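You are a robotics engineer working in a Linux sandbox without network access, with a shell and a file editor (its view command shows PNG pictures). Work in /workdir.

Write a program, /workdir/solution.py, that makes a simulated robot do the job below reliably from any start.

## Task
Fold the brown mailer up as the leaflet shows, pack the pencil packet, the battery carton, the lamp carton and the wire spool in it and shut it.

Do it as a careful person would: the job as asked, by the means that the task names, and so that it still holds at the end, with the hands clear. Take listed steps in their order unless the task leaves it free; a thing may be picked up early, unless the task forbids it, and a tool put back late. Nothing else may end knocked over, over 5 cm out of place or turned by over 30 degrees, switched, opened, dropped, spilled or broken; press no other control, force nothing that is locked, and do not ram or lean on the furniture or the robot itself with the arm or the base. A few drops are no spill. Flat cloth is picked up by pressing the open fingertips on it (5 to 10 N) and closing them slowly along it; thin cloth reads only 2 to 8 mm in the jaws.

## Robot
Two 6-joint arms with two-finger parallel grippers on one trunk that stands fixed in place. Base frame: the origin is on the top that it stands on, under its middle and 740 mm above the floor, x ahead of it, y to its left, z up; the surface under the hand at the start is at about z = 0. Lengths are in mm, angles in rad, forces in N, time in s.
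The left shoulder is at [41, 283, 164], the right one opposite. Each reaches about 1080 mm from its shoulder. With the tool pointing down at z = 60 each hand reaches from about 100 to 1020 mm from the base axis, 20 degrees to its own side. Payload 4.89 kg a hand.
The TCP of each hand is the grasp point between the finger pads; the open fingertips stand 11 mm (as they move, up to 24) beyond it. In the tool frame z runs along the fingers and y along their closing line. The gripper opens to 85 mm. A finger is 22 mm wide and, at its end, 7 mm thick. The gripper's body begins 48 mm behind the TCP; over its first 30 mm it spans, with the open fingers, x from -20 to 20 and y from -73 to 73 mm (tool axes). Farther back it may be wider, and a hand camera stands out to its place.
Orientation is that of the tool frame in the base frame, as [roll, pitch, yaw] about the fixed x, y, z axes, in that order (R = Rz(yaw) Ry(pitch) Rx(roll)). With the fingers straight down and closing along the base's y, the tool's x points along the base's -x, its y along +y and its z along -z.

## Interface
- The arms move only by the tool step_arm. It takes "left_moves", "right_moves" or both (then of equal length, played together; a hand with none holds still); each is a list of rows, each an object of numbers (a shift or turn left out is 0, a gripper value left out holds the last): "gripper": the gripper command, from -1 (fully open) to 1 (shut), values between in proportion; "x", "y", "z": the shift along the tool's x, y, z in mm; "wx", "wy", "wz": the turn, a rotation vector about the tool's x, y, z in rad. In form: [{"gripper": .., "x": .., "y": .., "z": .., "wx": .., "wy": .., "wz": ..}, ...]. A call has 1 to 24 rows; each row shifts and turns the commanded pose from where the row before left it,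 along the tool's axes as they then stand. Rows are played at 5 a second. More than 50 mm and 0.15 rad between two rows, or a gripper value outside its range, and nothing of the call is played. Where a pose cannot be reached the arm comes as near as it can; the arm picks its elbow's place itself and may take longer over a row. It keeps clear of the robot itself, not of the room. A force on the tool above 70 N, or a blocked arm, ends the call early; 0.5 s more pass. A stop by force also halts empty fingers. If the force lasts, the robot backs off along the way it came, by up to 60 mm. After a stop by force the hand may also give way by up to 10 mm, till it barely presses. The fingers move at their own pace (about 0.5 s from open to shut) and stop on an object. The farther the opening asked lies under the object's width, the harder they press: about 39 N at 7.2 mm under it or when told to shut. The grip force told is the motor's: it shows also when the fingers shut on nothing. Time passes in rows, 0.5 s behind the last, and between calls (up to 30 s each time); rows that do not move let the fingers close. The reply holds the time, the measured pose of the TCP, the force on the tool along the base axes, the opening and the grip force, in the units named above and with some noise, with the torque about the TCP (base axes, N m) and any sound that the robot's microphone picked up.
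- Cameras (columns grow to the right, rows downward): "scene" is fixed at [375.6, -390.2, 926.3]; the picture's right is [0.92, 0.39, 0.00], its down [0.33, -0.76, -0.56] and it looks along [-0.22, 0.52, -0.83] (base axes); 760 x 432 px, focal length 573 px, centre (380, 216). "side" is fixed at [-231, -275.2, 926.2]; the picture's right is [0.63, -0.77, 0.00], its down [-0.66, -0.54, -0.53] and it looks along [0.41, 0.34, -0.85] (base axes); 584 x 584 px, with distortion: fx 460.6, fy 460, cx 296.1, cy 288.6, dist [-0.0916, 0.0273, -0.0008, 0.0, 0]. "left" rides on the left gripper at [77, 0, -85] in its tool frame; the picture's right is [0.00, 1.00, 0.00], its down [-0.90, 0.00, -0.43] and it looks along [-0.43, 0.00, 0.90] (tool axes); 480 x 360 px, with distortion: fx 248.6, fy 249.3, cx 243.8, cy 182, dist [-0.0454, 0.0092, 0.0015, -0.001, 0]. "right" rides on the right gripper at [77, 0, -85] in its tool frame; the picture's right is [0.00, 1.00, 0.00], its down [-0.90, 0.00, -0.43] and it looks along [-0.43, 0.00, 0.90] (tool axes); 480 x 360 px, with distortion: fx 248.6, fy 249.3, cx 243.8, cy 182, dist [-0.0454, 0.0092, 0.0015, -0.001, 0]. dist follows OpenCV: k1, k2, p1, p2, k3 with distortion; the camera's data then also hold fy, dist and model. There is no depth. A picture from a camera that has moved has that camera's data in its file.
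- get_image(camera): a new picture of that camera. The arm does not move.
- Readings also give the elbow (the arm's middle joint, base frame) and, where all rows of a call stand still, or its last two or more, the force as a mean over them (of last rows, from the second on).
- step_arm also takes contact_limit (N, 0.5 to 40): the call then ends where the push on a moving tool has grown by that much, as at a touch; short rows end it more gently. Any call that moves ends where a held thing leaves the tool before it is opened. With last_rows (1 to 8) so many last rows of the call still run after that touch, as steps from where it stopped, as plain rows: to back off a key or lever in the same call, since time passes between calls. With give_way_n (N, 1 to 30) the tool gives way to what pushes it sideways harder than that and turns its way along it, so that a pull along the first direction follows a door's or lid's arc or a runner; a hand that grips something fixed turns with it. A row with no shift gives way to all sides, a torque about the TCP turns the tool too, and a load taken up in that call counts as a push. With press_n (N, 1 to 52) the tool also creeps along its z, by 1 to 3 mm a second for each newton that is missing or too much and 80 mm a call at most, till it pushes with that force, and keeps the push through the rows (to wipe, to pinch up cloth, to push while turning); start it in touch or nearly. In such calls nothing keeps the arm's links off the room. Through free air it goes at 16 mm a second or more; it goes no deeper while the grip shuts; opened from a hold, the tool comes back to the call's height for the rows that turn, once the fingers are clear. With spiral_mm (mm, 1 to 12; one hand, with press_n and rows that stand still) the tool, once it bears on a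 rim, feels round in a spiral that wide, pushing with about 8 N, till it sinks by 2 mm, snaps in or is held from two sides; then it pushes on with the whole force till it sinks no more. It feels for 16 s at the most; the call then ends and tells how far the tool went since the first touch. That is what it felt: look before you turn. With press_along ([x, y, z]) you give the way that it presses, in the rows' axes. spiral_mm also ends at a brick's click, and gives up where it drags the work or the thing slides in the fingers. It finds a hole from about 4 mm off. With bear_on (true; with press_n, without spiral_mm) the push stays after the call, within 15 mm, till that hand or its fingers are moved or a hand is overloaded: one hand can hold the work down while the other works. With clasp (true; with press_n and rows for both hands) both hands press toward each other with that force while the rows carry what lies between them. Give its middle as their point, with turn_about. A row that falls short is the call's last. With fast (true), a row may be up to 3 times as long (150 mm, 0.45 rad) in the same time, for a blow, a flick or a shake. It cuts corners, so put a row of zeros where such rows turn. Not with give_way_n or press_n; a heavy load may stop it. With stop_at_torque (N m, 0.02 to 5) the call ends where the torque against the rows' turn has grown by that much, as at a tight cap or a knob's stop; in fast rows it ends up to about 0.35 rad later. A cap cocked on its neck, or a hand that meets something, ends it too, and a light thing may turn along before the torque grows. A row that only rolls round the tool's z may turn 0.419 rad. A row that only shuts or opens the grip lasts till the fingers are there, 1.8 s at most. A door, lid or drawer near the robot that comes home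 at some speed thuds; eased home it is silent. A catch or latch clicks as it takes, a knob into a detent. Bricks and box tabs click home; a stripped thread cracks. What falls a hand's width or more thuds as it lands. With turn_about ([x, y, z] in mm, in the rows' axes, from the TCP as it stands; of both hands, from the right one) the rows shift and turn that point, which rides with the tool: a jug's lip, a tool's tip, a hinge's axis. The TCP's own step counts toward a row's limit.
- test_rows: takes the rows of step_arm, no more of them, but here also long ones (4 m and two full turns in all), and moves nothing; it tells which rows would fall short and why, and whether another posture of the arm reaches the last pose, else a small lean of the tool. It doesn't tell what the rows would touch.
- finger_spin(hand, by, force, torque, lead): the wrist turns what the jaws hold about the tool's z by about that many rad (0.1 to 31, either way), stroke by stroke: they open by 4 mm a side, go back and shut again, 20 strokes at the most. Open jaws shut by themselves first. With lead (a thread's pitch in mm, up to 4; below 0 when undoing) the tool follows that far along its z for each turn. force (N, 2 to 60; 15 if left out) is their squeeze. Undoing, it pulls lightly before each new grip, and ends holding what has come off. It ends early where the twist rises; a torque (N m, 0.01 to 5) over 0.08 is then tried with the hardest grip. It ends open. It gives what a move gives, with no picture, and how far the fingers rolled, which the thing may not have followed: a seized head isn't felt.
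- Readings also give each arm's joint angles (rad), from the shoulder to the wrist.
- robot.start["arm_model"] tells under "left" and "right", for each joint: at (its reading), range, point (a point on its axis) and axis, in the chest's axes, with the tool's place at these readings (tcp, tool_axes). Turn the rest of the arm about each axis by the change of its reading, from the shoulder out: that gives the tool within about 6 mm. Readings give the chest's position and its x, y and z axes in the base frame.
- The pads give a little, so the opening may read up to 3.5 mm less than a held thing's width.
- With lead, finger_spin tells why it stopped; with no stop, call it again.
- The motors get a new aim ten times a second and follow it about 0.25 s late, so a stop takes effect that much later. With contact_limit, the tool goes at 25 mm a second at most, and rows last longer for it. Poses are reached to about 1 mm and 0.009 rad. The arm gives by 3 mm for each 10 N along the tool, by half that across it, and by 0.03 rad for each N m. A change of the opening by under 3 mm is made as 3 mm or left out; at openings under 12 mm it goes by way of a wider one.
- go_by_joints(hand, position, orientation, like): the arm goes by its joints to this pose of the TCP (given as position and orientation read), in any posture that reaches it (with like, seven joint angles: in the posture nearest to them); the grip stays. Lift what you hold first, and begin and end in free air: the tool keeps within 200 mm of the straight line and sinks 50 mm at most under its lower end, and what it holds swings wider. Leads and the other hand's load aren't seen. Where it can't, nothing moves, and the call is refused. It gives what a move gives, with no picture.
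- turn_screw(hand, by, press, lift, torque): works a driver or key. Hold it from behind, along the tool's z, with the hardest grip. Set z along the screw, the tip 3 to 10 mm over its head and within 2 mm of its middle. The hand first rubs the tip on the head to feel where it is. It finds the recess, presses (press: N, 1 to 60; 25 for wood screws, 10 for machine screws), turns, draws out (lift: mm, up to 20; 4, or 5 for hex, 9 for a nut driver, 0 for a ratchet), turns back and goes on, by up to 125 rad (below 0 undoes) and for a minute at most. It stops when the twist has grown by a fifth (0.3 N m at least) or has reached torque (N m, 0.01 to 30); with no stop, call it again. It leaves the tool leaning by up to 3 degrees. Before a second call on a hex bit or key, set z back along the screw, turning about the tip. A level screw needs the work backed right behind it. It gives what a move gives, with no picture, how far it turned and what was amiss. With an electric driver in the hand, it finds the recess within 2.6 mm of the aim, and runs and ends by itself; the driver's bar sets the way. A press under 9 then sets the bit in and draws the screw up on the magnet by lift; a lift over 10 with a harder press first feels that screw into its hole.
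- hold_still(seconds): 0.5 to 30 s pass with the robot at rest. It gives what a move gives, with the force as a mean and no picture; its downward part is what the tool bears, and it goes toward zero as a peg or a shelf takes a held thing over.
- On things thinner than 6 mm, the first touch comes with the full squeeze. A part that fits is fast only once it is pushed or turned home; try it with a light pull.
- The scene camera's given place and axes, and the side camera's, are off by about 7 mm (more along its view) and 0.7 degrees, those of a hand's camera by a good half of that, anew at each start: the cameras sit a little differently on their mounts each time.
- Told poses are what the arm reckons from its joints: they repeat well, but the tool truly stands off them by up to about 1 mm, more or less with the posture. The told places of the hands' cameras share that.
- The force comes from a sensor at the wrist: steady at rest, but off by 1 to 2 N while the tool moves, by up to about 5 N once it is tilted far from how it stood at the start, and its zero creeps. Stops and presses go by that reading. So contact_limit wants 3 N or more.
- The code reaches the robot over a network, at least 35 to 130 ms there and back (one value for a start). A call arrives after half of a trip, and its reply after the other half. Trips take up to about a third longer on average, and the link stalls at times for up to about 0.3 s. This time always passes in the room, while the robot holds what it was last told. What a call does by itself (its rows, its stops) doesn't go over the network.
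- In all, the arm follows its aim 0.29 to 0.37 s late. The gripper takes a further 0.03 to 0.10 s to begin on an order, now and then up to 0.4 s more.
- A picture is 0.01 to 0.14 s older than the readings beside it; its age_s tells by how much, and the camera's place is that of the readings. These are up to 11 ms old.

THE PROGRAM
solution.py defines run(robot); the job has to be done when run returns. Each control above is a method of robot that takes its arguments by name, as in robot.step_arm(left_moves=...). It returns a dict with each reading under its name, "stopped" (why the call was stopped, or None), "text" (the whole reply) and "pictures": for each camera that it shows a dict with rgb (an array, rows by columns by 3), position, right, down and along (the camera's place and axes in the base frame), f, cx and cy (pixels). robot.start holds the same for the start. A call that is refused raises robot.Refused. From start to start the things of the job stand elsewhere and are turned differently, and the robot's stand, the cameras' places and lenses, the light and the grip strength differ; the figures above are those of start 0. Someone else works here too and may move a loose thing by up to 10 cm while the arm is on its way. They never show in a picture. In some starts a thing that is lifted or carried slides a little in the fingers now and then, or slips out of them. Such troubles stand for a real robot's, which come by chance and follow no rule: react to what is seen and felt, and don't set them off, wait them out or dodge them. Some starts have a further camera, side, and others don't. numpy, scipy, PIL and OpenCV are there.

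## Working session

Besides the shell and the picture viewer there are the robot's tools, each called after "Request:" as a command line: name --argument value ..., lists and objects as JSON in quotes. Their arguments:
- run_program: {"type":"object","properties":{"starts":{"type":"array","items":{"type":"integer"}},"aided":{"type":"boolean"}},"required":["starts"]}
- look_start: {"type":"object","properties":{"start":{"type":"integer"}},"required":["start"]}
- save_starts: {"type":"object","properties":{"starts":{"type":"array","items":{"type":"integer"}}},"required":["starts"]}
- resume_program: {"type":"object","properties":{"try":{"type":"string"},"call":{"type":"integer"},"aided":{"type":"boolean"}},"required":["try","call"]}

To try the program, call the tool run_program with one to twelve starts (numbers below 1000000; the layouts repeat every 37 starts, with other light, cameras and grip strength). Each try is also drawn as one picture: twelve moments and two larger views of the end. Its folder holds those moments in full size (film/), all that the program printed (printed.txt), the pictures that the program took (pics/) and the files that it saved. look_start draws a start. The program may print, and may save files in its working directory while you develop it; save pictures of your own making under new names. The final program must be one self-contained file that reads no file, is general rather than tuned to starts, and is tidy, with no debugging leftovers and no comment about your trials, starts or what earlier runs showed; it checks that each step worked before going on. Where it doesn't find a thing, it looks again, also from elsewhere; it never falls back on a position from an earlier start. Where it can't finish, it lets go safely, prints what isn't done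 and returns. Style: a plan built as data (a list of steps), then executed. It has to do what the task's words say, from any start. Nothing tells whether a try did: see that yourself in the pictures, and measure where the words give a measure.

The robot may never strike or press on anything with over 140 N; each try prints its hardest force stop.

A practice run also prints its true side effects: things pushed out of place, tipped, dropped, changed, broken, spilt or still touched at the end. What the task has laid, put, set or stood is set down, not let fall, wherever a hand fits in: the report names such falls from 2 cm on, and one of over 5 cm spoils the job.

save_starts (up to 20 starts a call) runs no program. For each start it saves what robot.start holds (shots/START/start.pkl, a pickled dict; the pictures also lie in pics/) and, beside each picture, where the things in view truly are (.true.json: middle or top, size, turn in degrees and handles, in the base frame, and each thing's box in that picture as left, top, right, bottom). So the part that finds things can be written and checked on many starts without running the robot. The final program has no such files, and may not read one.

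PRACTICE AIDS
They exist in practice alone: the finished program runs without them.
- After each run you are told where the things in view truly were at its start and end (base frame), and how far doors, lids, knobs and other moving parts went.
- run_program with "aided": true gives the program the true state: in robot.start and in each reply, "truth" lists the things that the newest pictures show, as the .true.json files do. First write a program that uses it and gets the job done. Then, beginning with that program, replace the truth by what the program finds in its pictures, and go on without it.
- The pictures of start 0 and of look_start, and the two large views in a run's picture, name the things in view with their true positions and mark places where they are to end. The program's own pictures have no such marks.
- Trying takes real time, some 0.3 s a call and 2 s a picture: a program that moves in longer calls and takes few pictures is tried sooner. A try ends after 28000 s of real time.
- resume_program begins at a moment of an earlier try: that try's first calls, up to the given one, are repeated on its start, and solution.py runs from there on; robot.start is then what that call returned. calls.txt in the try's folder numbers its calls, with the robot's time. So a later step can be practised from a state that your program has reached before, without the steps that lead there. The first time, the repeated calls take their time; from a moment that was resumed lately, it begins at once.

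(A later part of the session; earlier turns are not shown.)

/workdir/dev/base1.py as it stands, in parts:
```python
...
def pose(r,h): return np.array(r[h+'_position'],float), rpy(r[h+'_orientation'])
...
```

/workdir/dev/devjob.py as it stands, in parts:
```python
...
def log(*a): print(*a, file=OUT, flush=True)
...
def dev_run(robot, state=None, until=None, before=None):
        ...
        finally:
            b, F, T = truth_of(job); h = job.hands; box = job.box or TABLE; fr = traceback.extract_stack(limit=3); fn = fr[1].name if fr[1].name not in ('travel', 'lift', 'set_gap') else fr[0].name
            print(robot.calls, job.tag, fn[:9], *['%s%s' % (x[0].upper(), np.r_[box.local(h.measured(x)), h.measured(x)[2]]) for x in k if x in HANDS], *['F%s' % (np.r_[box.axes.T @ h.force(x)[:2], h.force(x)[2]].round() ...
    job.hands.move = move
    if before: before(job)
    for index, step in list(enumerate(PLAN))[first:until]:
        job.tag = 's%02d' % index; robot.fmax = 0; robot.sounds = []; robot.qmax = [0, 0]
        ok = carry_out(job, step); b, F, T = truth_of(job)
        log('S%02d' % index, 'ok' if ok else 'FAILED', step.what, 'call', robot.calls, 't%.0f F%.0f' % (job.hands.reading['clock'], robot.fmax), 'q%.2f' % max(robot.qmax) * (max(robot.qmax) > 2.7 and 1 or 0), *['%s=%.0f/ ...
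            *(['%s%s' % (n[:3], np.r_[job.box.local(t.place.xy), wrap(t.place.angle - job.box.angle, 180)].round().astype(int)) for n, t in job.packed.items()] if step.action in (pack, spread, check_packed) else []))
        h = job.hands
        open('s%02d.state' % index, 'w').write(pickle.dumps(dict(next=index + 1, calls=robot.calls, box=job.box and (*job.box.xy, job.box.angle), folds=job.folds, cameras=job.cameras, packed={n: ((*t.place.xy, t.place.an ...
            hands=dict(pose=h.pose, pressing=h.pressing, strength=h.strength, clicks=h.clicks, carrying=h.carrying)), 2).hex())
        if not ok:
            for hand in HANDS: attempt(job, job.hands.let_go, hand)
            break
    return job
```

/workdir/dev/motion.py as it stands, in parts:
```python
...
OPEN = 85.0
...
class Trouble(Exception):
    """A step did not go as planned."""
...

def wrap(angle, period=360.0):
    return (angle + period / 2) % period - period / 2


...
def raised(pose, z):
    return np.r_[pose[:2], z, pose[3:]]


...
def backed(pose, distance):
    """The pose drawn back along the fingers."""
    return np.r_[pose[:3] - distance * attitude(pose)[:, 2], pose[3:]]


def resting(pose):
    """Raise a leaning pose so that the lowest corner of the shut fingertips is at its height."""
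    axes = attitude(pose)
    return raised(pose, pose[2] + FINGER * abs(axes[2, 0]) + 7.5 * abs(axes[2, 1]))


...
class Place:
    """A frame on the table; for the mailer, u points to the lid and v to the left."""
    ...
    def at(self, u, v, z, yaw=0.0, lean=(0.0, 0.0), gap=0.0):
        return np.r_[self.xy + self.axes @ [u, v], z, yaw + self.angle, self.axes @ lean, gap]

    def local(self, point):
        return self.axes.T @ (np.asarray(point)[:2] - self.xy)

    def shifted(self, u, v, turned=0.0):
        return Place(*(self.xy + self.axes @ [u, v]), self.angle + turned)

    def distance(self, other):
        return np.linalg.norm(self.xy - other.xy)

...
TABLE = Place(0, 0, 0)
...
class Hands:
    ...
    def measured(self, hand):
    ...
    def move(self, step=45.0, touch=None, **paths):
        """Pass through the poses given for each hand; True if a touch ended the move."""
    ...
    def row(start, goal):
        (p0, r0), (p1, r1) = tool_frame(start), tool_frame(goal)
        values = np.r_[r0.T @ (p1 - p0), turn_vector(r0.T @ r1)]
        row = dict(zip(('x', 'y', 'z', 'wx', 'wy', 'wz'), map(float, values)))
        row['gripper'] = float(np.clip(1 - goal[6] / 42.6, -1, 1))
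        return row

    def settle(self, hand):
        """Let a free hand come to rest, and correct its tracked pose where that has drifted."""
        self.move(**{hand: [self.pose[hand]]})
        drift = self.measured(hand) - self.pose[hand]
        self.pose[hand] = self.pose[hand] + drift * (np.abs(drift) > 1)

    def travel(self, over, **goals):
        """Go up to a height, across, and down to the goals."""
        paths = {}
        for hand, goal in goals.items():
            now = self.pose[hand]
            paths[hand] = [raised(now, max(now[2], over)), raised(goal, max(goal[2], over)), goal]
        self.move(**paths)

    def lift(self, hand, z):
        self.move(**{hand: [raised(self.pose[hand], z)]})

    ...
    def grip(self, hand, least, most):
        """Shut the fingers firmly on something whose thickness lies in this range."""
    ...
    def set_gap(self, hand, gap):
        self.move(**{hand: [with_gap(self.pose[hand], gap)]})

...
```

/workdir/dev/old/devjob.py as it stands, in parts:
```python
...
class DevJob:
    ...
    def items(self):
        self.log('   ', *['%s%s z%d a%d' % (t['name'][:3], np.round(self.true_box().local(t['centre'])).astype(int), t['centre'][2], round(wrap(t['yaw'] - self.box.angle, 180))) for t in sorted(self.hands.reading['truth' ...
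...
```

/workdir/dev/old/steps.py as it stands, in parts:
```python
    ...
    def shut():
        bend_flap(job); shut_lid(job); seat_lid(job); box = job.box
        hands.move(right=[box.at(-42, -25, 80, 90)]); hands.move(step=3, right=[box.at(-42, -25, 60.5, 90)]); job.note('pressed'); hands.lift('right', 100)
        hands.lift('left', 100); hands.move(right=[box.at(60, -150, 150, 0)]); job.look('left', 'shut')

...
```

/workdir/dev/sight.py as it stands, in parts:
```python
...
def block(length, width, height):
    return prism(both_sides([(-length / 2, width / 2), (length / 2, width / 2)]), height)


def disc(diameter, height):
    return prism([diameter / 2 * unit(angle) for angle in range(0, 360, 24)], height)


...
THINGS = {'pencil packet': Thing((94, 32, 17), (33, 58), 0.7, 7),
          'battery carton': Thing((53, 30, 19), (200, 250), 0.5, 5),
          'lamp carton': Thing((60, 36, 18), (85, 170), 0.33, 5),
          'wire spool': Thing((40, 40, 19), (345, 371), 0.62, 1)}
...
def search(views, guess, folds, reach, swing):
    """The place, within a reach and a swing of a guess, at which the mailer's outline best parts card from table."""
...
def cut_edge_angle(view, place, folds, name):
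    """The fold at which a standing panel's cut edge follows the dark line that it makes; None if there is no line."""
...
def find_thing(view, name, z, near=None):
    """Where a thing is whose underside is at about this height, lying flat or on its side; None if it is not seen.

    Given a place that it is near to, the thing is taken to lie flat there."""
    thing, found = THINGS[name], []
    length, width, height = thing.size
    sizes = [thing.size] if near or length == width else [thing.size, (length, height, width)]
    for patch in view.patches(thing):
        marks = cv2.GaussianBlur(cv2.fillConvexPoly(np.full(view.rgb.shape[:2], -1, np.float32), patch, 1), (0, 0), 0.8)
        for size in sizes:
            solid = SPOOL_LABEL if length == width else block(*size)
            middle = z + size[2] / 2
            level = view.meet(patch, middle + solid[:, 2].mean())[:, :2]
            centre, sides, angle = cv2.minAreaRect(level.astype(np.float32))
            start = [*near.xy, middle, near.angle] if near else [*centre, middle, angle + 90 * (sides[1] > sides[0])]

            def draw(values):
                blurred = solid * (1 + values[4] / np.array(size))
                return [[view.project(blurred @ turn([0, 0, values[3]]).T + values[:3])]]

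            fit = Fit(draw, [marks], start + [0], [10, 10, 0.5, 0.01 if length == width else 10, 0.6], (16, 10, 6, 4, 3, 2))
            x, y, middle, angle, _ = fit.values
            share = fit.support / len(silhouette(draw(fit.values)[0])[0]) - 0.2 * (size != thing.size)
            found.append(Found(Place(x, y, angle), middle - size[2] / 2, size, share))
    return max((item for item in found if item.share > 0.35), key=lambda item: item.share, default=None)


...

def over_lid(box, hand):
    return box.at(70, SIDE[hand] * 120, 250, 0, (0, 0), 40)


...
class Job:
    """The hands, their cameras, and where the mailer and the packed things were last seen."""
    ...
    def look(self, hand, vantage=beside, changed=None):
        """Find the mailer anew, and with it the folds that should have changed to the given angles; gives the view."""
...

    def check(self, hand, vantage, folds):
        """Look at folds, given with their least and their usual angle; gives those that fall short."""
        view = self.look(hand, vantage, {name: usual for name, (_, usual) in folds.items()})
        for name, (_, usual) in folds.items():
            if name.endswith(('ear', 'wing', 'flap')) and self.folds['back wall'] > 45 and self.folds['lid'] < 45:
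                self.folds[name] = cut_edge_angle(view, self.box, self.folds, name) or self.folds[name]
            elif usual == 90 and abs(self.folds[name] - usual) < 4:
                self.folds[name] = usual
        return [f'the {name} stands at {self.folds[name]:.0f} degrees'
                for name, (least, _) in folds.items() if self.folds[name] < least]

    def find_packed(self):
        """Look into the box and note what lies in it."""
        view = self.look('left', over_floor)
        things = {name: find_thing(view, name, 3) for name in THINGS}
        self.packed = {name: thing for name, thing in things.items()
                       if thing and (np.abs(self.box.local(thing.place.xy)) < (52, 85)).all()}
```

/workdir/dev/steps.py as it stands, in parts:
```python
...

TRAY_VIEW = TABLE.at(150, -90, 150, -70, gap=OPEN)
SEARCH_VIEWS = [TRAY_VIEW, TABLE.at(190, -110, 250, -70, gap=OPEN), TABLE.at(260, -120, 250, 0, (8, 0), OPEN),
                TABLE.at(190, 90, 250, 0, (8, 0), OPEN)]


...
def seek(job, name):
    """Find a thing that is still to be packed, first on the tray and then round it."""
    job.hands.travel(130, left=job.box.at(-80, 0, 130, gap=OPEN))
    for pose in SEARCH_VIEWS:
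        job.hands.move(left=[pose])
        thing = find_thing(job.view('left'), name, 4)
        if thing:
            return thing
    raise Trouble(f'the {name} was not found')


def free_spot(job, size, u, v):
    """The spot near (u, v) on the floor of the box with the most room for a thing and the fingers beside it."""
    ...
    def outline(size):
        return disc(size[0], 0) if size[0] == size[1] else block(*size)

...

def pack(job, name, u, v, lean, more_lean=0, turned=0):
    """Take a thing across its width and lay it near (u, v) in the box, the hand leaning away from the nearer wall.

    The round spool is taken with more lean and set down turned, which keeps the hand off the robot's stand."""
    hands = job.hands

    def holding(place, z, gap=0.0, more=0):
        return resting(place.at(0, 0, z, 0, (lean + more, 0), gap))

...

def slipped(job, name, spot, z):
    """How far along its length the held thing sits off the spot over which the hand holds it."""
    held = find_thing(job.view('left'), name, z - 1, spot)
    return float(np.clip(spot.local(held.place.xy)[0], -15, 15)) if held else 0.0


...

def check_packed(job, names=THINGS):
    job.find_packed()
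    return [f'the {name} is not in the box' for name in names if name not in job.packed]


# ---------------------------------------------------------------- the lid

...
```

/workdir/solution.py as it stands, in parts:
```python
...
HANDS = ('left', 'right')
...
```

Request:
resume_program --try "103_start47" --call 356 --aided true

```text
start 47: the program ran to its end; ended at 687 s after 302 calls; force stops 0; side effects: none; picture: runs/107_start47/film.png
truly, at the start (base frame, mm): brown mailer middle [122.0, 227.0, 2.0], turned -87.0 degrees; pencil packet middle [224.0, -162.0, 13.0], turned -87.0 degrees; brown mailer inside top [126.0, 227.0, 3.0], turned -87.0 degrees; battery carton middle [162.0, -150.0, 14.0], turned -95.0 degrees; lamp carton middle [99.0, -172.0, 13.0], turned -84.0 degrees; wire spool middle [34.0, -154.0, 14.0], turned -90.0 degrees; mailer leaflet middle [539.0, 115.0, 133.0], turned -109.0 degrees; brown mailer tuck flap middle [386.0, 240.0, 2.0], turned to -0.0 degrees (shut 90.0, open 0.0); brown mailer lid middle [301.0, 236.0, 2.0], turned to -0.0 degrees (shut 90.0, open 0.0); brown mailer right lid wing middle [307.0, 126.0, 2.0], turned to 0.0 degrees (shut 90.0, open 0.0); brown mailer left lid wing middle [296.0, 346.0, 2.0], turned to 0.0 degrees (shut 90.0, open 0.0); orange t-shirt middle [359.0, -441.0, 39.0], its own corners (two of the hem, then the upper outer ends) [[419.0, -417.0, 5.0], [368.0, -464.0, 5.0], [251.0, -431.0, 5.0], [334.0, -402.0, 5.0]], the middle of its top edge [343.0, -419.0, 80.0], 17% lying open; brown mailer back wall middle [212.0, 232.0, 2.0], turned to -0.0 degrees (shut 90.0, open 0.0); calculator middle [620.0, -475.0, 10.0], turned -102.0 degrees; shirt tub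 middle [340.0, -455.0, 35.0], turned 0.0 degrees; brown mailer right back ear middle [217.0, 110.0, 2.0], turned to 0.0 degrees (shut 90.0, open 0.0)
truly, at the end (base frame, mm): brown mailer middle [273.0, 105.0, 2.0], turned -96.0 degrees; pencil packet middle [224.0, -162.0, 13.0], turned -87.0 degrees; brown mailer inside top [277.0, 105.0, 3.0], turned -96.0 degrees; battery carton middle [162.0, -150.0, 14.0], turned -95.0 degrees; lamp carton middle [99.0, -172.0, 13.0], turned -84.0 degrees; wire spool middle [34.0, -154.0, 14.0], turned -90.0 degrees; goods tray middle [129.0, -162.0, 6.0], turned -90.0 degrees; brown mailer right wall top middle [263.0, 11.0, 65.0], turned to 79.3 degrees (shut 90.0, open 0.0); brown mailer right front ear middle [230.0, 14.0, 32.0], turned to 89.5 degrees (shut 90.0, open 0.0); brown mailer right outer wall middle [263.0, 7.0, 33.0], turned to 89.6 degrees (shut 90.0, open 0.0); brown mailer tuck flap middle [362.0, 96.0, 204.0], turned to 0.3 degrees (shut 90.0, open 0.0); brown mailer right inner wall middle [263.0, 15.0, 35.0], turned to 99.9 degrees (shut 90.0, open 0.0); brown mailer right lid wing middle [334.0, -12.0, 121.0], turned to -1.2 degrees (shut 90.0, open 0.0); brown mailer right back ear middle [296.0, 7.0, 32.0], turned to 89.5 degrees (shut 90.0, open 0.0); brown mailer front wall middle [214.0, 112.0, 33.0], turned to 89.2 degrees (shut 90.0, open 0.0); brown mailer lid middle [345.0, 98.0, 121.0], turned to -11.4 degrees (shut 90.0, open 0.0)
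truly, parts that move: brown mailer tuck flap turns from 90 (shut) to 0 (open) degrees: -0 at the start, -0 to 0.3 on the way, 0.3 at the end; brown mailer lid turns from 90 (shut) to 0 (open) degrees: -0 at the start, -11.4 to -0 on the way, -11.4 at the end; brown mailer right lid wing turns from 90 (shut) to 0 (open) degrees: 0 at the start, -1.2 to 0 on the way, -1.2 at the end; brown mailer left lid wing turns from 90 (shut) to 0 (open) degrees: 0 at the start, -0.2 to 0 on the way, -0.2 at the end; brown mailer back wall turns from 90 (shut) to 0 (open) degrees: -0 at the start, -0 to 89.1 on the way, 89.1 at the end; brown mailer right back ear turns from 90 (shut) to 0 (open) degrees: 0 at the start, 0 to 89.5 on the way, 89.5 at the end; brown mailer left wall top turns from 90 (shut) to 0 (open) degrees: 86.5 at the start, 86.5 to 86.5 on the way, 86.5 at the end; brown mailer left inner wall turns from 90 (shut) to 0 (open) degrees: 92.8 at the start, 92.8 to 92.8 on the way, 92.8 at the end
```

```bash
cd /workdir/dev; cat ../runs/107_start47/log.txt | cut -c1-400
```

```text
30 -215 left hand would fall short: row 1, 2 (row 1: the arm would meet the other arm; short by 41.0 mm and 0.401 rad; no clear posture reaches the last pose from here; it does with the tool turned by [-0.227, -0.087, 0.087] rad about the base axes)
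-5 -165 left hand would fall short: row 1, 2 (row 1: the arm would meet the other arm; short by 15.0 mm and 0.14 rad; another posture of the arm reaches the last pose)
15 -105 left hand would fall short: row 2 (row 2: the arm would meet the robot's body; short by 33.0 mm and 0.0 rad; no clear posture reaches the last pose from here; it does with the tool turned by [0.454, 0.175, -0.175] rad about the base axes)
250 -160 left hand would fall short: row 1, 2 (row 1: the arm would meet the other arm; short by 50.0 mm and 0.611 rad; another posture of the arm reaches the last pose)
spool
-100 -10:#....|#.... 20:#...#|##... 50:###.#|###.. 80:#####|#####
-130 -10:####.|.###. 20:#####|##### 50:#####|##### 80:#####|#####
-165 -10:...#.|..##. 20:..###|..### 50:..###|.#### 80:#####|#####
-195 -10:.....|..... 20:.....|....# 50:.....|..### 80:.####|.####
-225 -10:.....|..... 20:.....|..... 50:.....|..... 80:.....|.####
lamp
-115 0:...|... 25:..#|..# 50:###|### 80:###|###
-145 0:..#|... 25:.##|... 50:.##|..# 80:###|.##
-175 0:..#|... 25:.##|... 50:.##|... 80:###|..#
-205 0:...|... 25:...|... 50:.##|... 80:###|...
```

```bash
cd /workdir/runs/106_start79; ls pics | grep png | awk -F_ '$1>395' | tr '\n' ' '; cd /workdir/dev; for s in 46 48; do grep -h -A8 -B3 -E 'TROUBLE|FAULT' ../runs/104_start$s/log.txt | grep -E 'thing|TROUBLE|FAULT' | cut -c1-150; echo; done
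```

```text
402_left.png 409_left.png 413_left.png 417_left.png 424_left.png 431_left.png 435_left.png 438_left.png 446_left.png 453_left.png 461_left.png 465_left.png 469_left.png 476_left.png 483_left.png 487_left.png 490_left.png 500_left.png 503_left.png 510_left.png 517_left.png 521_left.png 524_left.png 539_right.png 545_left.png 561_left.png 568_left.png 578_right.png 603_left.png 611_right.png    thing 372 batt [ 151.7 -151.6    4.1   83. ] 0.83 30 err [-1.3  1.4 -0.4] off None
   thing 375 batt [ 151.6 -151.7    4.1   84.3] 0.89 30 err [-1.4  1.3 -0.4] off None
TROUBLE 378 the left fingers shut to 0 mm [('pack', 1173), ('grip', 252)] clock: 618.0
FAULT ['the left fingers shut to 0 mm']
   thing 384 batt [ 190.4 -199.3    4.1   80.1] 0.71 30 err [-1.6  1.7 -0.4] off None
   thing 387 batt [ 191.1 -200.6    4.2   82.4] 1.00 30 err [-0.9  0.4 -0.3] off None
   thing 394 batt [288.4  71.4  79.8  -6.6] 0.62 30 err [-2.6  0.4  4.3] off [-3.7  0.1]

   thing 402 lamp [  91.8 -173.9    4.1   97.9] 0.84 36 err [-0.2  2.1  0.1] off None
   thing 405 lamp [  91.8 -175.1    4.2   96.3] 0.87 36 err [-0.2  0.9  0.2] off None
TROUBLE 408 the left fingers shut to 0 mm [('pack', 1173), ('grip', 252)] clock: 671.0
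FAULT ['the left fingers shut to 0 mm']
   thing 414 lamp [ 184.7 -168.9    4.1   97.3] 0.70 36 err [-1.3  1.1  0.1] off None
   thing 417 lamp [ 184.8 -169.4    4.2   98.8] 1.00 36 err [-1.2  0.6  0.2] off None
   thing 424 lamp [294.1 104.6  80.4  -6. ] 0.97 36 err [ 2.1  0.6 -2.6] off [ 3.8 -1. ]
   thing 435 wire [  27.6 -156.     4.    97.3] 1.00 40 err [ 0.6  2.  -0.5] off None
```

```bash
cd /workdir/dev; cat > extra.py <<'EOF'
def BEFORE(job):
    hands = job.hands
    hands.travel(130, left=job.box.at(-80, 0, 130, gap=OPEN)); hands.move(left=[TRAY_VIEW])
    def test(*poses):
        track = [hands.pose['left'], *poses]
        return job.robot.test_rows(left_moves=[hands.row(a, b) for a, b in zip(track, track[1:])])['text']
    def ok(x, y, a, l, yaw):
        p = resting(Place(x, y, a).at(0, 0, 22, yaw, (l, 0))); return 'short' not in test(backed(p, 80), p)
    log('dirs -10 20 45 65 | leans 30 45 | yaw 0, -90, 90')
    for x, y in [(0, -220), (25, -220), (55, -220), (0, -190), (0, -105), (20, -105), (255, -160), (255, -215)]:
        log(x, y, '  '.join('|'.join(''.join('#' if ok(x, y, a, l, yaw) else '.' for a in (-10, 20, 45, 65)) for l in (30, 45)) for yaw in (0, -90, 90)))
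    def hold(x, y, angle, lean, z=8, gap=44): return resting(Place(x, y, angle).at(0, 0, z, 0, lean, gap))
    def ok2(x, y, angle, lean): return 'short' not in test(hold(x, y, angle, lean, 110), hold(x, y, angle, lean))
    log('cartons, angles -175 -130 -87 -45 -5 40 93')
    for y in (-30, -60, -115, -165, -215):
        log(y, *['%d:%s' % (x, ''.join('#' if ok2(x, y, a, (-9, 0)) else '.' for a in (-175, -130, -87, -45, -5, 40, 93))) for x in (100, 160, 230, 260)])
EOF
./mk dev 103_start47 s15 16
```

```text
S15 ok slide the box to the tray call 356 t637 F14 
```

Request:
resume_program --try "103_start47" --call 356 --aided true

```text
start 47: the program ran to its end; ended at 692 s after 334 calls; force stops 0; side effects: none; picture: runs/108_start47/film.png
truly, at the start (base frame, mm): brown mailer middle [122.0, 227.0, 2.0], turned -87.0 degrees; pencil packet middle [224.0, -162.0, 13.0], turned -87.0 degrees; brown mailer inside top [126.0, 227.0, 3.0], turned -87.0 degrees; battery carton middle [162.0, -150.0, 14.0], turned -95.0 degrees; lamp carton middle [99.0, -172.0, 13.0], turned -84.0 degrees; wire spool middle [34.0, -154.0, 14.0], turned -90.0 degrees; mailer leaflet middle [539.0, 115.0, 133.0], turned -109.0 degrees; brown mailer tuck flap middle [386.0, 240.0, 2.0], turned to -0.0 degrees (shut 90.0, open 0.0); brown mailer lid middle [301.0, 236.0, 2.0], turned to -0.0 degrees (shut 90.0, open 0.0); brown mailer right lid wing middle [307.0, 126.0, 2.0], turned to 0.0 degrees (shut 90.0, open 0.0); brown mailer left lid wing middle [296.0, 346.0, 2.0], turned to 0.0 degrees (shut 90.0, open 0.0); orange t-shirt middle [359.0, -441.0, 39.0], its own corners (two of the hem, then the upper outer ends) [[419.0, -417.0, 5.0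], [368.0, -464.0, 5.0], [251.0, -431.0, 5.0], [334.0, -402.0, 5.0]], the middle of its top edge [343.0, -419.0, 80.0], 17% lying open; brown mailer back wall middle [212.0, 232.0, 2.0], turned to -0.0 degrees (shut 90.0, open 0.0); calculator middle [620.0, -475.0, 10.0], turned -102.0 degrees; shirt tub middle [340.0, -455.0, 35.0], turned 0.0 degrees; brown mailer right back ear middle [217.0, 110.0, 2.0], turned to 0.0 degrees (shut 90.0, open 0.0)
truly, at the end (base frame, mm): brown mailer middle [273.0, 105.0, 2.0], turned -96.0 degrees; pencil packet middle [224.0, -162.0, 13.0], turned -87.0 degrees; brown mailer inside top [277.0, 105.0, 3.0], turned -96.0 degrees; battery carton middle [162.0, -150.0, 14.0], turned -95.0 degrees; lamp carton middle [99.0, -172.0, 13.0], turned -84.0 degrees; wire spool middle [34.0, -154.0, 14.0], turned -90.0 degrees; goods tray middle [129.0, -162.0, 6.0], turned -90.0 degrees; brown mailer right wall top middle [263.0, 11.0, 65.0], turned to 79.3 degrees (shut 90.0, open 0.0); brown mailer right front ear middle [230.0, 14.0, 32.0], turned to 89.5 degrees (shut 90.0, open 0.0); brown mailer right outer wall middle [263.0, 7.0, 33.0], turned to 89.6 degrees (shut 90.0, open 0.0); brown mailer tuck flap middle [362.0, 96.0, 204.0], turned to 0.3 degrees (shut 90.0, open 0.0); brown mailer right inner wall middle [263.0, 15.0, 35.0], turned to 99.9 degrees (shut 90.0, open 0.0); brown mailer right lid wing middle [334.0, -12.0, 121.0], turned to -1.2 degrees (shut 90.0, open 0.0); brown mailer right back ear middle [296.0, 7.0, 32.0], turned to 89.5 degrees (shut 90.0, open 0.0); brown mailer front wall middle [214.0, 112.0, 33.0], turned to 89.2 degrees (shut 90.0, open 0.0); brown mailer lid middle [345.0, 98.0, 121.0],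 turned to -11.4 degrees (shut 90.0, open 0.0)
truly, parts that move: brown mailer tuck flap turns from 90 (shut) to 0 (open) degrees: -0 at the start, -0 to 0.3 on the way, 0.3 at the end; brown mailer lid turns from 90 (shut) to 0 (open) degrees: -0 at the start, -11.4 to -0 on the way, -11.4 at the end; brown mailer right lid wing turns from 90 (shut) to 0 (open) degrees: 0 at the start, -1.2 to 0 on the way, -1.2 at the end; brown mailer left lid wing turns from 90 (shut) to 0 (open) degrees: 0 at the start, -0.2 to 0 on the way, -0.2 at the end; brown mailer back wall turns from 90 (shut) to 0 (open) degrees: -0 at the start, -0 to 89.1 on the way, 89.1 at the end; brown mailer right back ear turns from 90 (shut) to 0 (open) degrees: 0 at the start, 0 to 89.5 on the way, 89.5 at the end; brown mailer left wall top turns from 90 (shut) to 0 (open) degrees: 86.5 at the start, 86.5 to 86.5 on the way, 86.5 at the end; brown mailer left inner wall turns from 90 (shut) to 0 (open) degrees: 92.8 at the start, 92.8 to 92.8 on the way, 92.8 at the end
```

```bash
cd /workdir/dev; cat ../runs/108_start47/log.txt | cut -c1-400
```

```text
dirs -10 20 45 65 | leans 30 45 | yaw 0, -90, 90
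0 -220 ....|..##  ....|....  ....|....
25 -220 ....|.###  ....|...#  ....|..##
55 -220 #...|.###  #...|.###  #...|..##
0 -190 .###|.###  .###|###.  ..##|.###
0 -105 #...|#...  ##..|##..  ###.|##..
20 -105 #...|#...  ##..|##..  ###.|###.
255 -160 ...#|...#  ...#|..##  ...#|...#
255 -215 ...#|...#  ...#|...#  ...#|...#
cartons, angles -175 -130 -87 -45 -5 40 93
-30 100:##.#.#. 160:####### 230:####### 260:#######
-60 100:###.### 160:####### 230:####### 260:#######
-115 100:####### 160:####### 230:####### 260:.######
-165 100:#####.. 160:####### 230:####### 260:..####.
-215 100:###.... 160:#####.# 230:.###### 260:..####.
```

```bash
cd /workdir; grep -h -E 'look .* moved' runs/10[34]_*/log.txt | python3 -c "
import sys,re
for l in sys.stdin:
    m=re.search(r'moved \[\s*(\S+)\s+(\S+)\s+(\S+?)\s*\]',l)
    u,v,a=map(float,m.groups())
    if (u*u+v*v)**.5>14 or abs(a)>6: print(l[:130].rstrip())
" | head -40
```

```text
   look 38 r overhead (79 217|4) moved [16.1 20.4 -6.7] err [-0.2 -0.3 -0.2] n140/0.67 x2
   look 38 r overhead (81 223|-17) moved [ 8.6 19.4 -7.6] err [ 1.3 -0.4  0.4] n138/0.71 x2
   look 37 r overhead (109 204|-34) moved [ -3.5 -27.    4.5] err [-0.3  1.1  0.1] n160/0.86 x2
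   look 37 r overhead (84 226|-6) moved [19.7 26.4 -9.1] err [ 1.6  0.8 -0.4] n145/0.68 x2
   look 45 r overhead (77 215|-10) moved [ 8.2 11.7 -3.6] err [ 1.1  0.7 -0. ] n139/0.76 x2
   look 38 r overhead (76 214|4) moved [12.6 17.9 -5.7] err [ 1.7 -0.  -0.4] n136/0.68 x2
```

```bash
cd /workdir; grep -l -E 'has moved' runs/*/log.txt runs/*/printed.txt 2>/dev/null | head
```

```text
runs/087_start15/log.txt
runs/087_start15/printed.txt
```

```bash
cd /workdir/dev; mv extra.py old/extra_reach.py; mkdir -p old/v106; cp motion.py sight.py steps.py plan.py devjob.py old/v106/
python3 - <<'EOF'
import re
s = open('steps.py').read()
a = s.index("def pack(job, name, u, v")
b = s.index("def slipped(job")
s = s[:a] + '''def draw_clear(job, name):
    """Press on a thing that the fingers cannot get round, and draw it away from what stands near it."""
    hands, box = job.hands, job.box
    thing = seek(job, name)
    xy, top = thing.place.xy, thing.z + thing.size[2]
    view = job.view('left')
    neighbours = [find_thing(view, another, TRAY_FLOOR) for another in THINGS if another != name]
    near = [neighbour.place.xy for neighbour in neighbours if neighbour]
    near.append(box.at(*np.clip(box.local(xy), (-60, -98), (60, 98)), 0)[:2])
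    shift = direction(TRAY_MIDDLE - xy) / 100 ** 2
    shift += sum(direction(xy - point) / (1 + np.sum((xy - point) ** 2)) for point in near)
    pose = hands.first_in_reach('left', [resting(Place(*xy, angle).at(0, 0, top + 10, 0, (lean, 0)))
                                         for angle, lean in ((-60, 0), (-10, 30), (45, 45), (65, 30))])
    if pose is None:
        raise Trouble(f'the {name} lies out of reach')
    hands.travel(110, left=pose)
    if hands.move(step=2, touch=4, left=[raised(pose, pose[2] - 20)]):
        hands.move(step=8, left=[hands.pose['left'] + np.r_[35 * direction(shift), np.zeros(5)]])
    hands.move(left=[backed(hands.pose['left'], 80)])


def grasp_of(hands, thing, lean):
    """A pose within reach in which the open fingers stand on both sides of a thing's width; None if there is none."""
    along = wrap(thing.place.angle + 90, 180) - 90
    angles = (20, 45, 70, -10, -40) if is_round(thing.size) else (along, along + 180)
    places = [Place(*thing.place.xy, angle) for angle in angles]
    return hands.first_in_reach('left', [resting(place.at(0, 0, TRAY_FLOOR + 4, 0, (lean, 0), thing.size[1] + 12))
                                         for place in places])


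def take(job, name, lean):
    """Grip a thing across its width, following it if it is moved meanwhile.

    Gives its size, and how far its underside is below the fingertips."""
    hands = job.hands
    before, thing = None, seek(job, name)
    for _ in range(5):
        grasp = grasp_of(hands, thing, lean)
        if grasp is None:
            break
        hands.travel(75 if before else 110, left=raised(grasp, 75))
        if before and thing.place.distance(before.place) < 8:
            hands.move(step=5, touch=6, left=[grasp])
            short = hands.pose['left'][2] - grasp[2]
            if short > 7:
                break
            if short > 0:
                hands.move(step=2, left=[raised(grasp, hands.measured('left')[2] + 1)])
            hands.grip('left', thing.size[1] - 4, thing.size[1] + 3)
            hands.carrying = True
            return thing.size, hands.pose['left'][2] - grasp[2] + 4
        before, thing = thing, find_thing(job.view('left'), name, TRAY_FLOOR) or seek(job, name)
    draw_clear(job, name)
    raise Trouble(f'the fingers could not get round the {name}')


def pack(job, name, u, v, lean, more_lean=0, turned=0):
    """Take a thing and lay it near (u, v) in the box, the hand leaning away from the nearer wall.

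    The round spool is taken with more lean and set down turned, which keeps the hand off the robot's stand."""
    hands = job.hands

    def holding(place, z):
        return resting(place.at(0, 0, z, 0, (lean, 0)))

    size, hanging = take(job, name, lean + more_lean)
    spot, high = job.box.shifted(*free_spot(job, size, u, v), turned), CARRY_HEIGHT + hanging
    hands.travel(high, left=holding(spot.shifted(-60, -40), high))
    hands.move(left=[holding(spot, high)])
    spot = spot.shifted(-slipped(job, name, spot), 0)
    hands.move(step=20, left=[holding(spot, high), holding(spot, 26 + hanging)])
    hands.move(step=4, touch=4, left=[holding(spot, hanging - 1)])
    hands.carrying = False
    hands.set_gap('left', size[1] + 9)
    hands.lift('left', 90)


''' + s[b:]
s = s.replace('''def slipped(job, name, spot, z):''', '''def slipped(job, name, spot):''').replace("name, z - 1, spot)", "name, CARRY_HEIGHT - 1, spot)")
s = s.replace('''TRAY_VIEW = TABLE.at(150, -90, 150, -70, gap=OPEN)
SEARCH_VIEWS = [TRAY_VIEW, TABLE.at(190, -110, 250, -70, gap=OPEN), TABLE.at(260, -120, 250, 0, (8, 0), OPEN),
                TABLE.at(190, 90, 250, 0, (8, 0), OPEN)]
''', '''TRAY_MIDDLE = np.array([140.0, -160.0])      # roughly; it only tells which way there is room for the hand
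TRAY_FLOOR = 4.0
CARRY_HEIGHT = 81.0     # of a thing's underside, over the walls of the box
SEARCH_VIEWS = [TABLE.at(150, -90, 150, -70, gap=OPEN), TABLE.at(190, -110, 250, -70, gap=OPEN),
                TABLE.at(260, -120, 250, 0, (8, 0), OPEN), TABLE.at(190, 90, 250, 0, (8, 0), OPEN)]
''').replace("find_thing(job.view('left'), name, 4)", "find_thing(job.view('left'), name, TRAY_FLOOR)")
s = s.replace("return disc(size[0], 0) if size[0] == size[1] else block(*size)", "return disc(size[0], 0) if is_round(size) else block(*size)")
a = s.index("def check_packed(job")
b = s.index("# ---------------------------------------------------------------- the lid")
s = s[:a] + '''def check_packed(job, name):
    """Look for a thing in the box, from a second side if need be."""
    for vantage in (over_floor, over_right_floor):
        job.find_packed(vantage)
        if name in job.packed:
            return
    raise Trouble(f'the {name} is not in the box')


''' + s[b:]
open('steps.py', 'w').write(s)

s = open('sight.py').read()
s = s.replace('''def disc(diameter, height):''', '''def is_round(size):
    return size[0] == size[1]


def disc(diameter, height):''')
s = s.replace("if near or length == width else", "if near or is_round(thing.size) else").replace("SPOOL_LABEL if length == width else", "SPOOL_LABEL if is_round(size) else").replace("0.01 if length == width else", "0.01 if is_round(size) else")
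s = s.replace('''def over_lid(box, hand):''', '''def over_right_floor(box, hand):
    return box.at(-10, -30, 175, 0, (4, 0), OPEN)


def over_lid(box, hand):''')
a = s.index("    def check(self, hand, vantage, folds):")
s = s[:a] + '''    def find_packed(self, vantage=over_floor):
        """Look into the box and note what lies in it."""
        view = self.look('left', vantage)
        things = {name: find_thing(view, name, 3) for name in THINGS}
        self.packed = {name: thing for name, thing in things.items()
                       if thing and (np.abs(self.box.local(thing.place.xy)) < (52, 85)).all()}


def check_folds(job, hand, vantage, folds):
    """Look at folds, given with their least and their usual angle, and see that none falls short."""
    view = job.look(hand, vantage, {name: usual for name, (_, usual) in folds.items()})
    for name, (_, usual) in folds.items():
        if name.endswith(('ear', 'wing', 'flap')) and job.folds['back wall'] > 45 and job.folds['lid'] < 45:
            job.folds[name] = cut_edge_angle(view, job.box, job.folds, name) or job.folds[name]
        elif usual == 90 and abs(job.folds[name] - usual) < 4:
            job.folds[name] = usual
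    short = [name for name, (least, _) in folds.items() if job.folds[name] < least]
    if short:
        raise Trouble(', '.join(f'the {name} stands at {job.folds[name]:.0f} degrees' for name in short))
'''
open('sight.py', 'w').write(s)

s = open('motion.py').read()
s = s.replace('''def wrap(angle''', '''def direction(vector):
    return vector / (np.linalg.norm(vector) or 1.0)


def wrap(angle''')
s = s.replace('''    def settle(self, hand):''', '''    def first_in_reach(self, hand, poses):
        """The first of these poses that the hand can come down to from above; None if there is none."""
        for pose in poses:
            above = raised(pose, 110)
            rows = [self.row(self.pose[hand], above), self.row(above, pose)]
            if 'fall short' not in self.robot.test_rows(**{hand + '_moves': rows})['text']:
                return pose
        return None

    def settle(self, hand):''')
open('motion.py', 'w').write(s)
EOF
grep -n "job.check\|TRAY_VIEW" *.py | grep -v old | grep -E '^(steps|sight|plan|motion|devjob)'
```

```text
(no output)
```

```bash
cd /workdir/dev; python3 - <<'EOF'
s = open('sight.py').read()
a = s.index("    short = [name for name, (least, _) in folds.items()")
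s = s[:a] + '''    return [f'the {name} stands at {job.folds[name]:.0f} degrees'
            for name, (least, _) in folds.items() if job.folds[name] < least]
'''
s = s.replace("and see that none falls short.", "and name those that fall short.").replace("Look at folds, given with their least and their usual angle, and name", "Look at folds, given with their least and their usual angle; gives").replace("; gives those that fall short.", "; gives those that fall short.")
open('sight.py', 'w').write(s)
s = open('steps.py').read()
s = s.replace('''            return
    raise Trouble(f'the {name} is not in the box')''', '''            return []
    return [f'the {name} is not in the box']''')
open('steps.py', 'w').write(s)
EOF
cat > plan.py <<'EOF'


# ---------------------------------------------------------------- the plan

# An action and a check are each a function and its arguments. A step is done once its check finds nothing amiss;
# an action without a check raises Trouble itself where it does not succeed.
Step = namedtuple('Step', 'what action check tries', defaults=(None, 3))


def ear_step(hand, end):
    ear = f'{hand} {ENDS[end]} ear'
    return Step(f'fold the {ear}', (fold_ear, hand, end), (check_folds, hand, beside, {ear: (66, 82)}))


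def squaring_step(end, usual):
    ear = f'left {ENDS[end]} ear'
    return Step(f'square the {ear}', (flatten_ear, end), (check_folds, 'left', beside, {ear: (70, usual)}))


def side_step(hand):
    folds = {f'{hand} outer wall': (84, 90), f'{hand} wall top': (60, 90), f'{hand} inner wall': (60, 90)}
    return Step(f'fold the {hand} side', (fold_side, hand), (check_folds, hand, beside, folds))


def packing_step(name, *where):
    return Step(f'pack the {name}', (pack, name, *where), (check_packed, name), 6)


def wing_step(hand):
    wing = f'{hand} wing'
    return Step(f'fold the {wing}', (fold_wing, hand), (check_folds, hand, over_lid, {wing: (65, 88)}))


ENDS = {-1: 'front', 1: 'back'}
PLAN = [
    Step('bring the hands out', (come_out,)),
    Step('find the blank', (find_blank,)),
    Step('lift the tuck flap', (lift_flap,), (check_folds, 'left', overhead, {'tuck flap': (30, 55)}), 4),
    Step('lift the lid and the back wall', (lift_lid,),
         (check_folds, 'left', overhead, {'back wall': (20, 32), 'lid': (15, 37), 'tuck flap': (-30, 6)})),
    Step('fold the back wall', (push_back_wall,),
         (check_folds, 'left', overhead, {'back wall': (54, 63), 'lid': (-30, -9), 'tuck flap': (-30, 0)})),
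    Step('push the box out', (shove_box,)),
    Step('fold the front wall', (raise_front_wall,), (check_folds, 'right', beside, {'front wall': (64, 75)})),
    ear_step('right', -1),
    ear_step('right', 1),
    ear_step('left', -1),
    ear_step('left', 1),
    side_step('right'),
    squaring_step(-1, 84),
    squaring_step(1, 88),
    side_step('left'),
    Step('slide the box to the tray', (place_box,)),
    packing_step('pencil packet', 8, 31, 0),
    packing_step('battery carton', 24, -33, -9),
    Step('make room between them', (spread,)),
    packing_step('lamp carton', 25, 9, -9),
    packing_step('wire spool', -25, -27, 14, 6, 8),
    wing_step('right'),
    wing_step('left'),
    Step('bend the tuck flap', (bend_flap,),
         (check_folds, 'right', over_lid, {'lid': (-40, -16), 'tuck flap': (40, 59)})),
    Step('shut the lid', (shut_lid,), (check_folds, 'left', over_floor, {'lid': (70, 90), 'tuck flap': (0, 90)})),
    Step('press the lid home', (press_lid,), (check_folds, 'right', from_behind, {'lid': (86, 90)})),
    Step('take the hands away', (stand_clear,)),
]


def let_go(job):
    for hand in HANDS:
        try:
            job.hands.let_go(hand)
        except (Trouble, job.robot.Refused) as trouble:
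            print(f'The {hand} hand could not draw back: {trouble}.')


def attempt(job, function, *args):
    """Gives what an action or a check reports as amiss; if it breaks off, the hands let go and that is reported."""
    try:
        return function(job, *args) or []
    except (Trouble, job.robot.Refused) as trouble:
        let_go(job)
        return [str(trouble)]


def carry_out(job, step):
    for _ in range(step.tries):
        faults = attempt(job, *step.action)
        if step.check:
            amiss = attempt(job, *step.check)
            faults = faults + amiss if amiss else []
        if not faults:
            return True
        print(f'While trying to {step.what}: {"; ".join(faults)}.')
    return False


def run(robot):
    job = Job(robot)
    for index, step in enumerate(PLAN):
        if not carry_out(job, step):
            let_go(job)
            print('Not done: ' + '; '.join(left.what for left in PLAN[index:]) + '.')
            return
    print('The mailer is folded, packed and shut.')
EOF
python3 - <<'EOF'
s = open('devjob.py').read()
s = s.replace("for n in step.folds or ()]", "for n in (step.check[3] if step.check and step.check[0] is check_folds else ())]").replace("step.action in (pack, spread, check_packed)", "step.action[0] in (pack, spread)").replace("for hand in HANDS: attempt(job, job.hands.let_go, hand)", "let_go(job)")
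open('devjob.py', 'w').write(s)
EOF
grep -n "def check_folds" -A3 sight.py; ./mk final; awk 'length>120' ../solution.py | wc -l
cat > extra.py <<'EOF'
def BEFORE(job):
    # forced drops: open the fingers at a chosen point of the carry, once for each thing
    hands = job.hands; tk = take; done = set()
    DROPS = {'pencil packet': (215, -25, 0), 'battery carton': (135, -165, -85), 'lamp carton': (250, -18, -20), 'wire spool': (45, -205, 70)}
    def take2(job, name, lean):
        r = tk(job, name, lean)
        if name not in done:
            done.add(name); x, y, a = DROPS[name]
            def pose(z): return resting(Place(x, y, a).at(0, 0, z, 0, (lean + (10 if a == 70 else 0), 0)))
            z = 12 if y < -100 else 75
            try: hands.travel(85, left=pose(z))
            except Trouble as e: log('setup', e)
            hands.carrying = False; hands.set_gap('left', r[0][1] + 4); hands.move(left=[hands.pose['left']] * 3)
            raise Trouble('forced drop')
        return r
    globals()['take'] = take2
EOF
./mk dev 103_start47 s15 21
```

```text
406:def check_folds(job, hand, vantage, folds):
407-    """Look at folds, given with their least and their usual angle; gives those that fall short."""
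408-    view = job.look(hand, vantage, {name: usual for name, (_, usual) in folds.items()})
409-    for name, (_, usual) in folds.items():
10S15 ok slide the box to the tray call 356 t637 F14 
```

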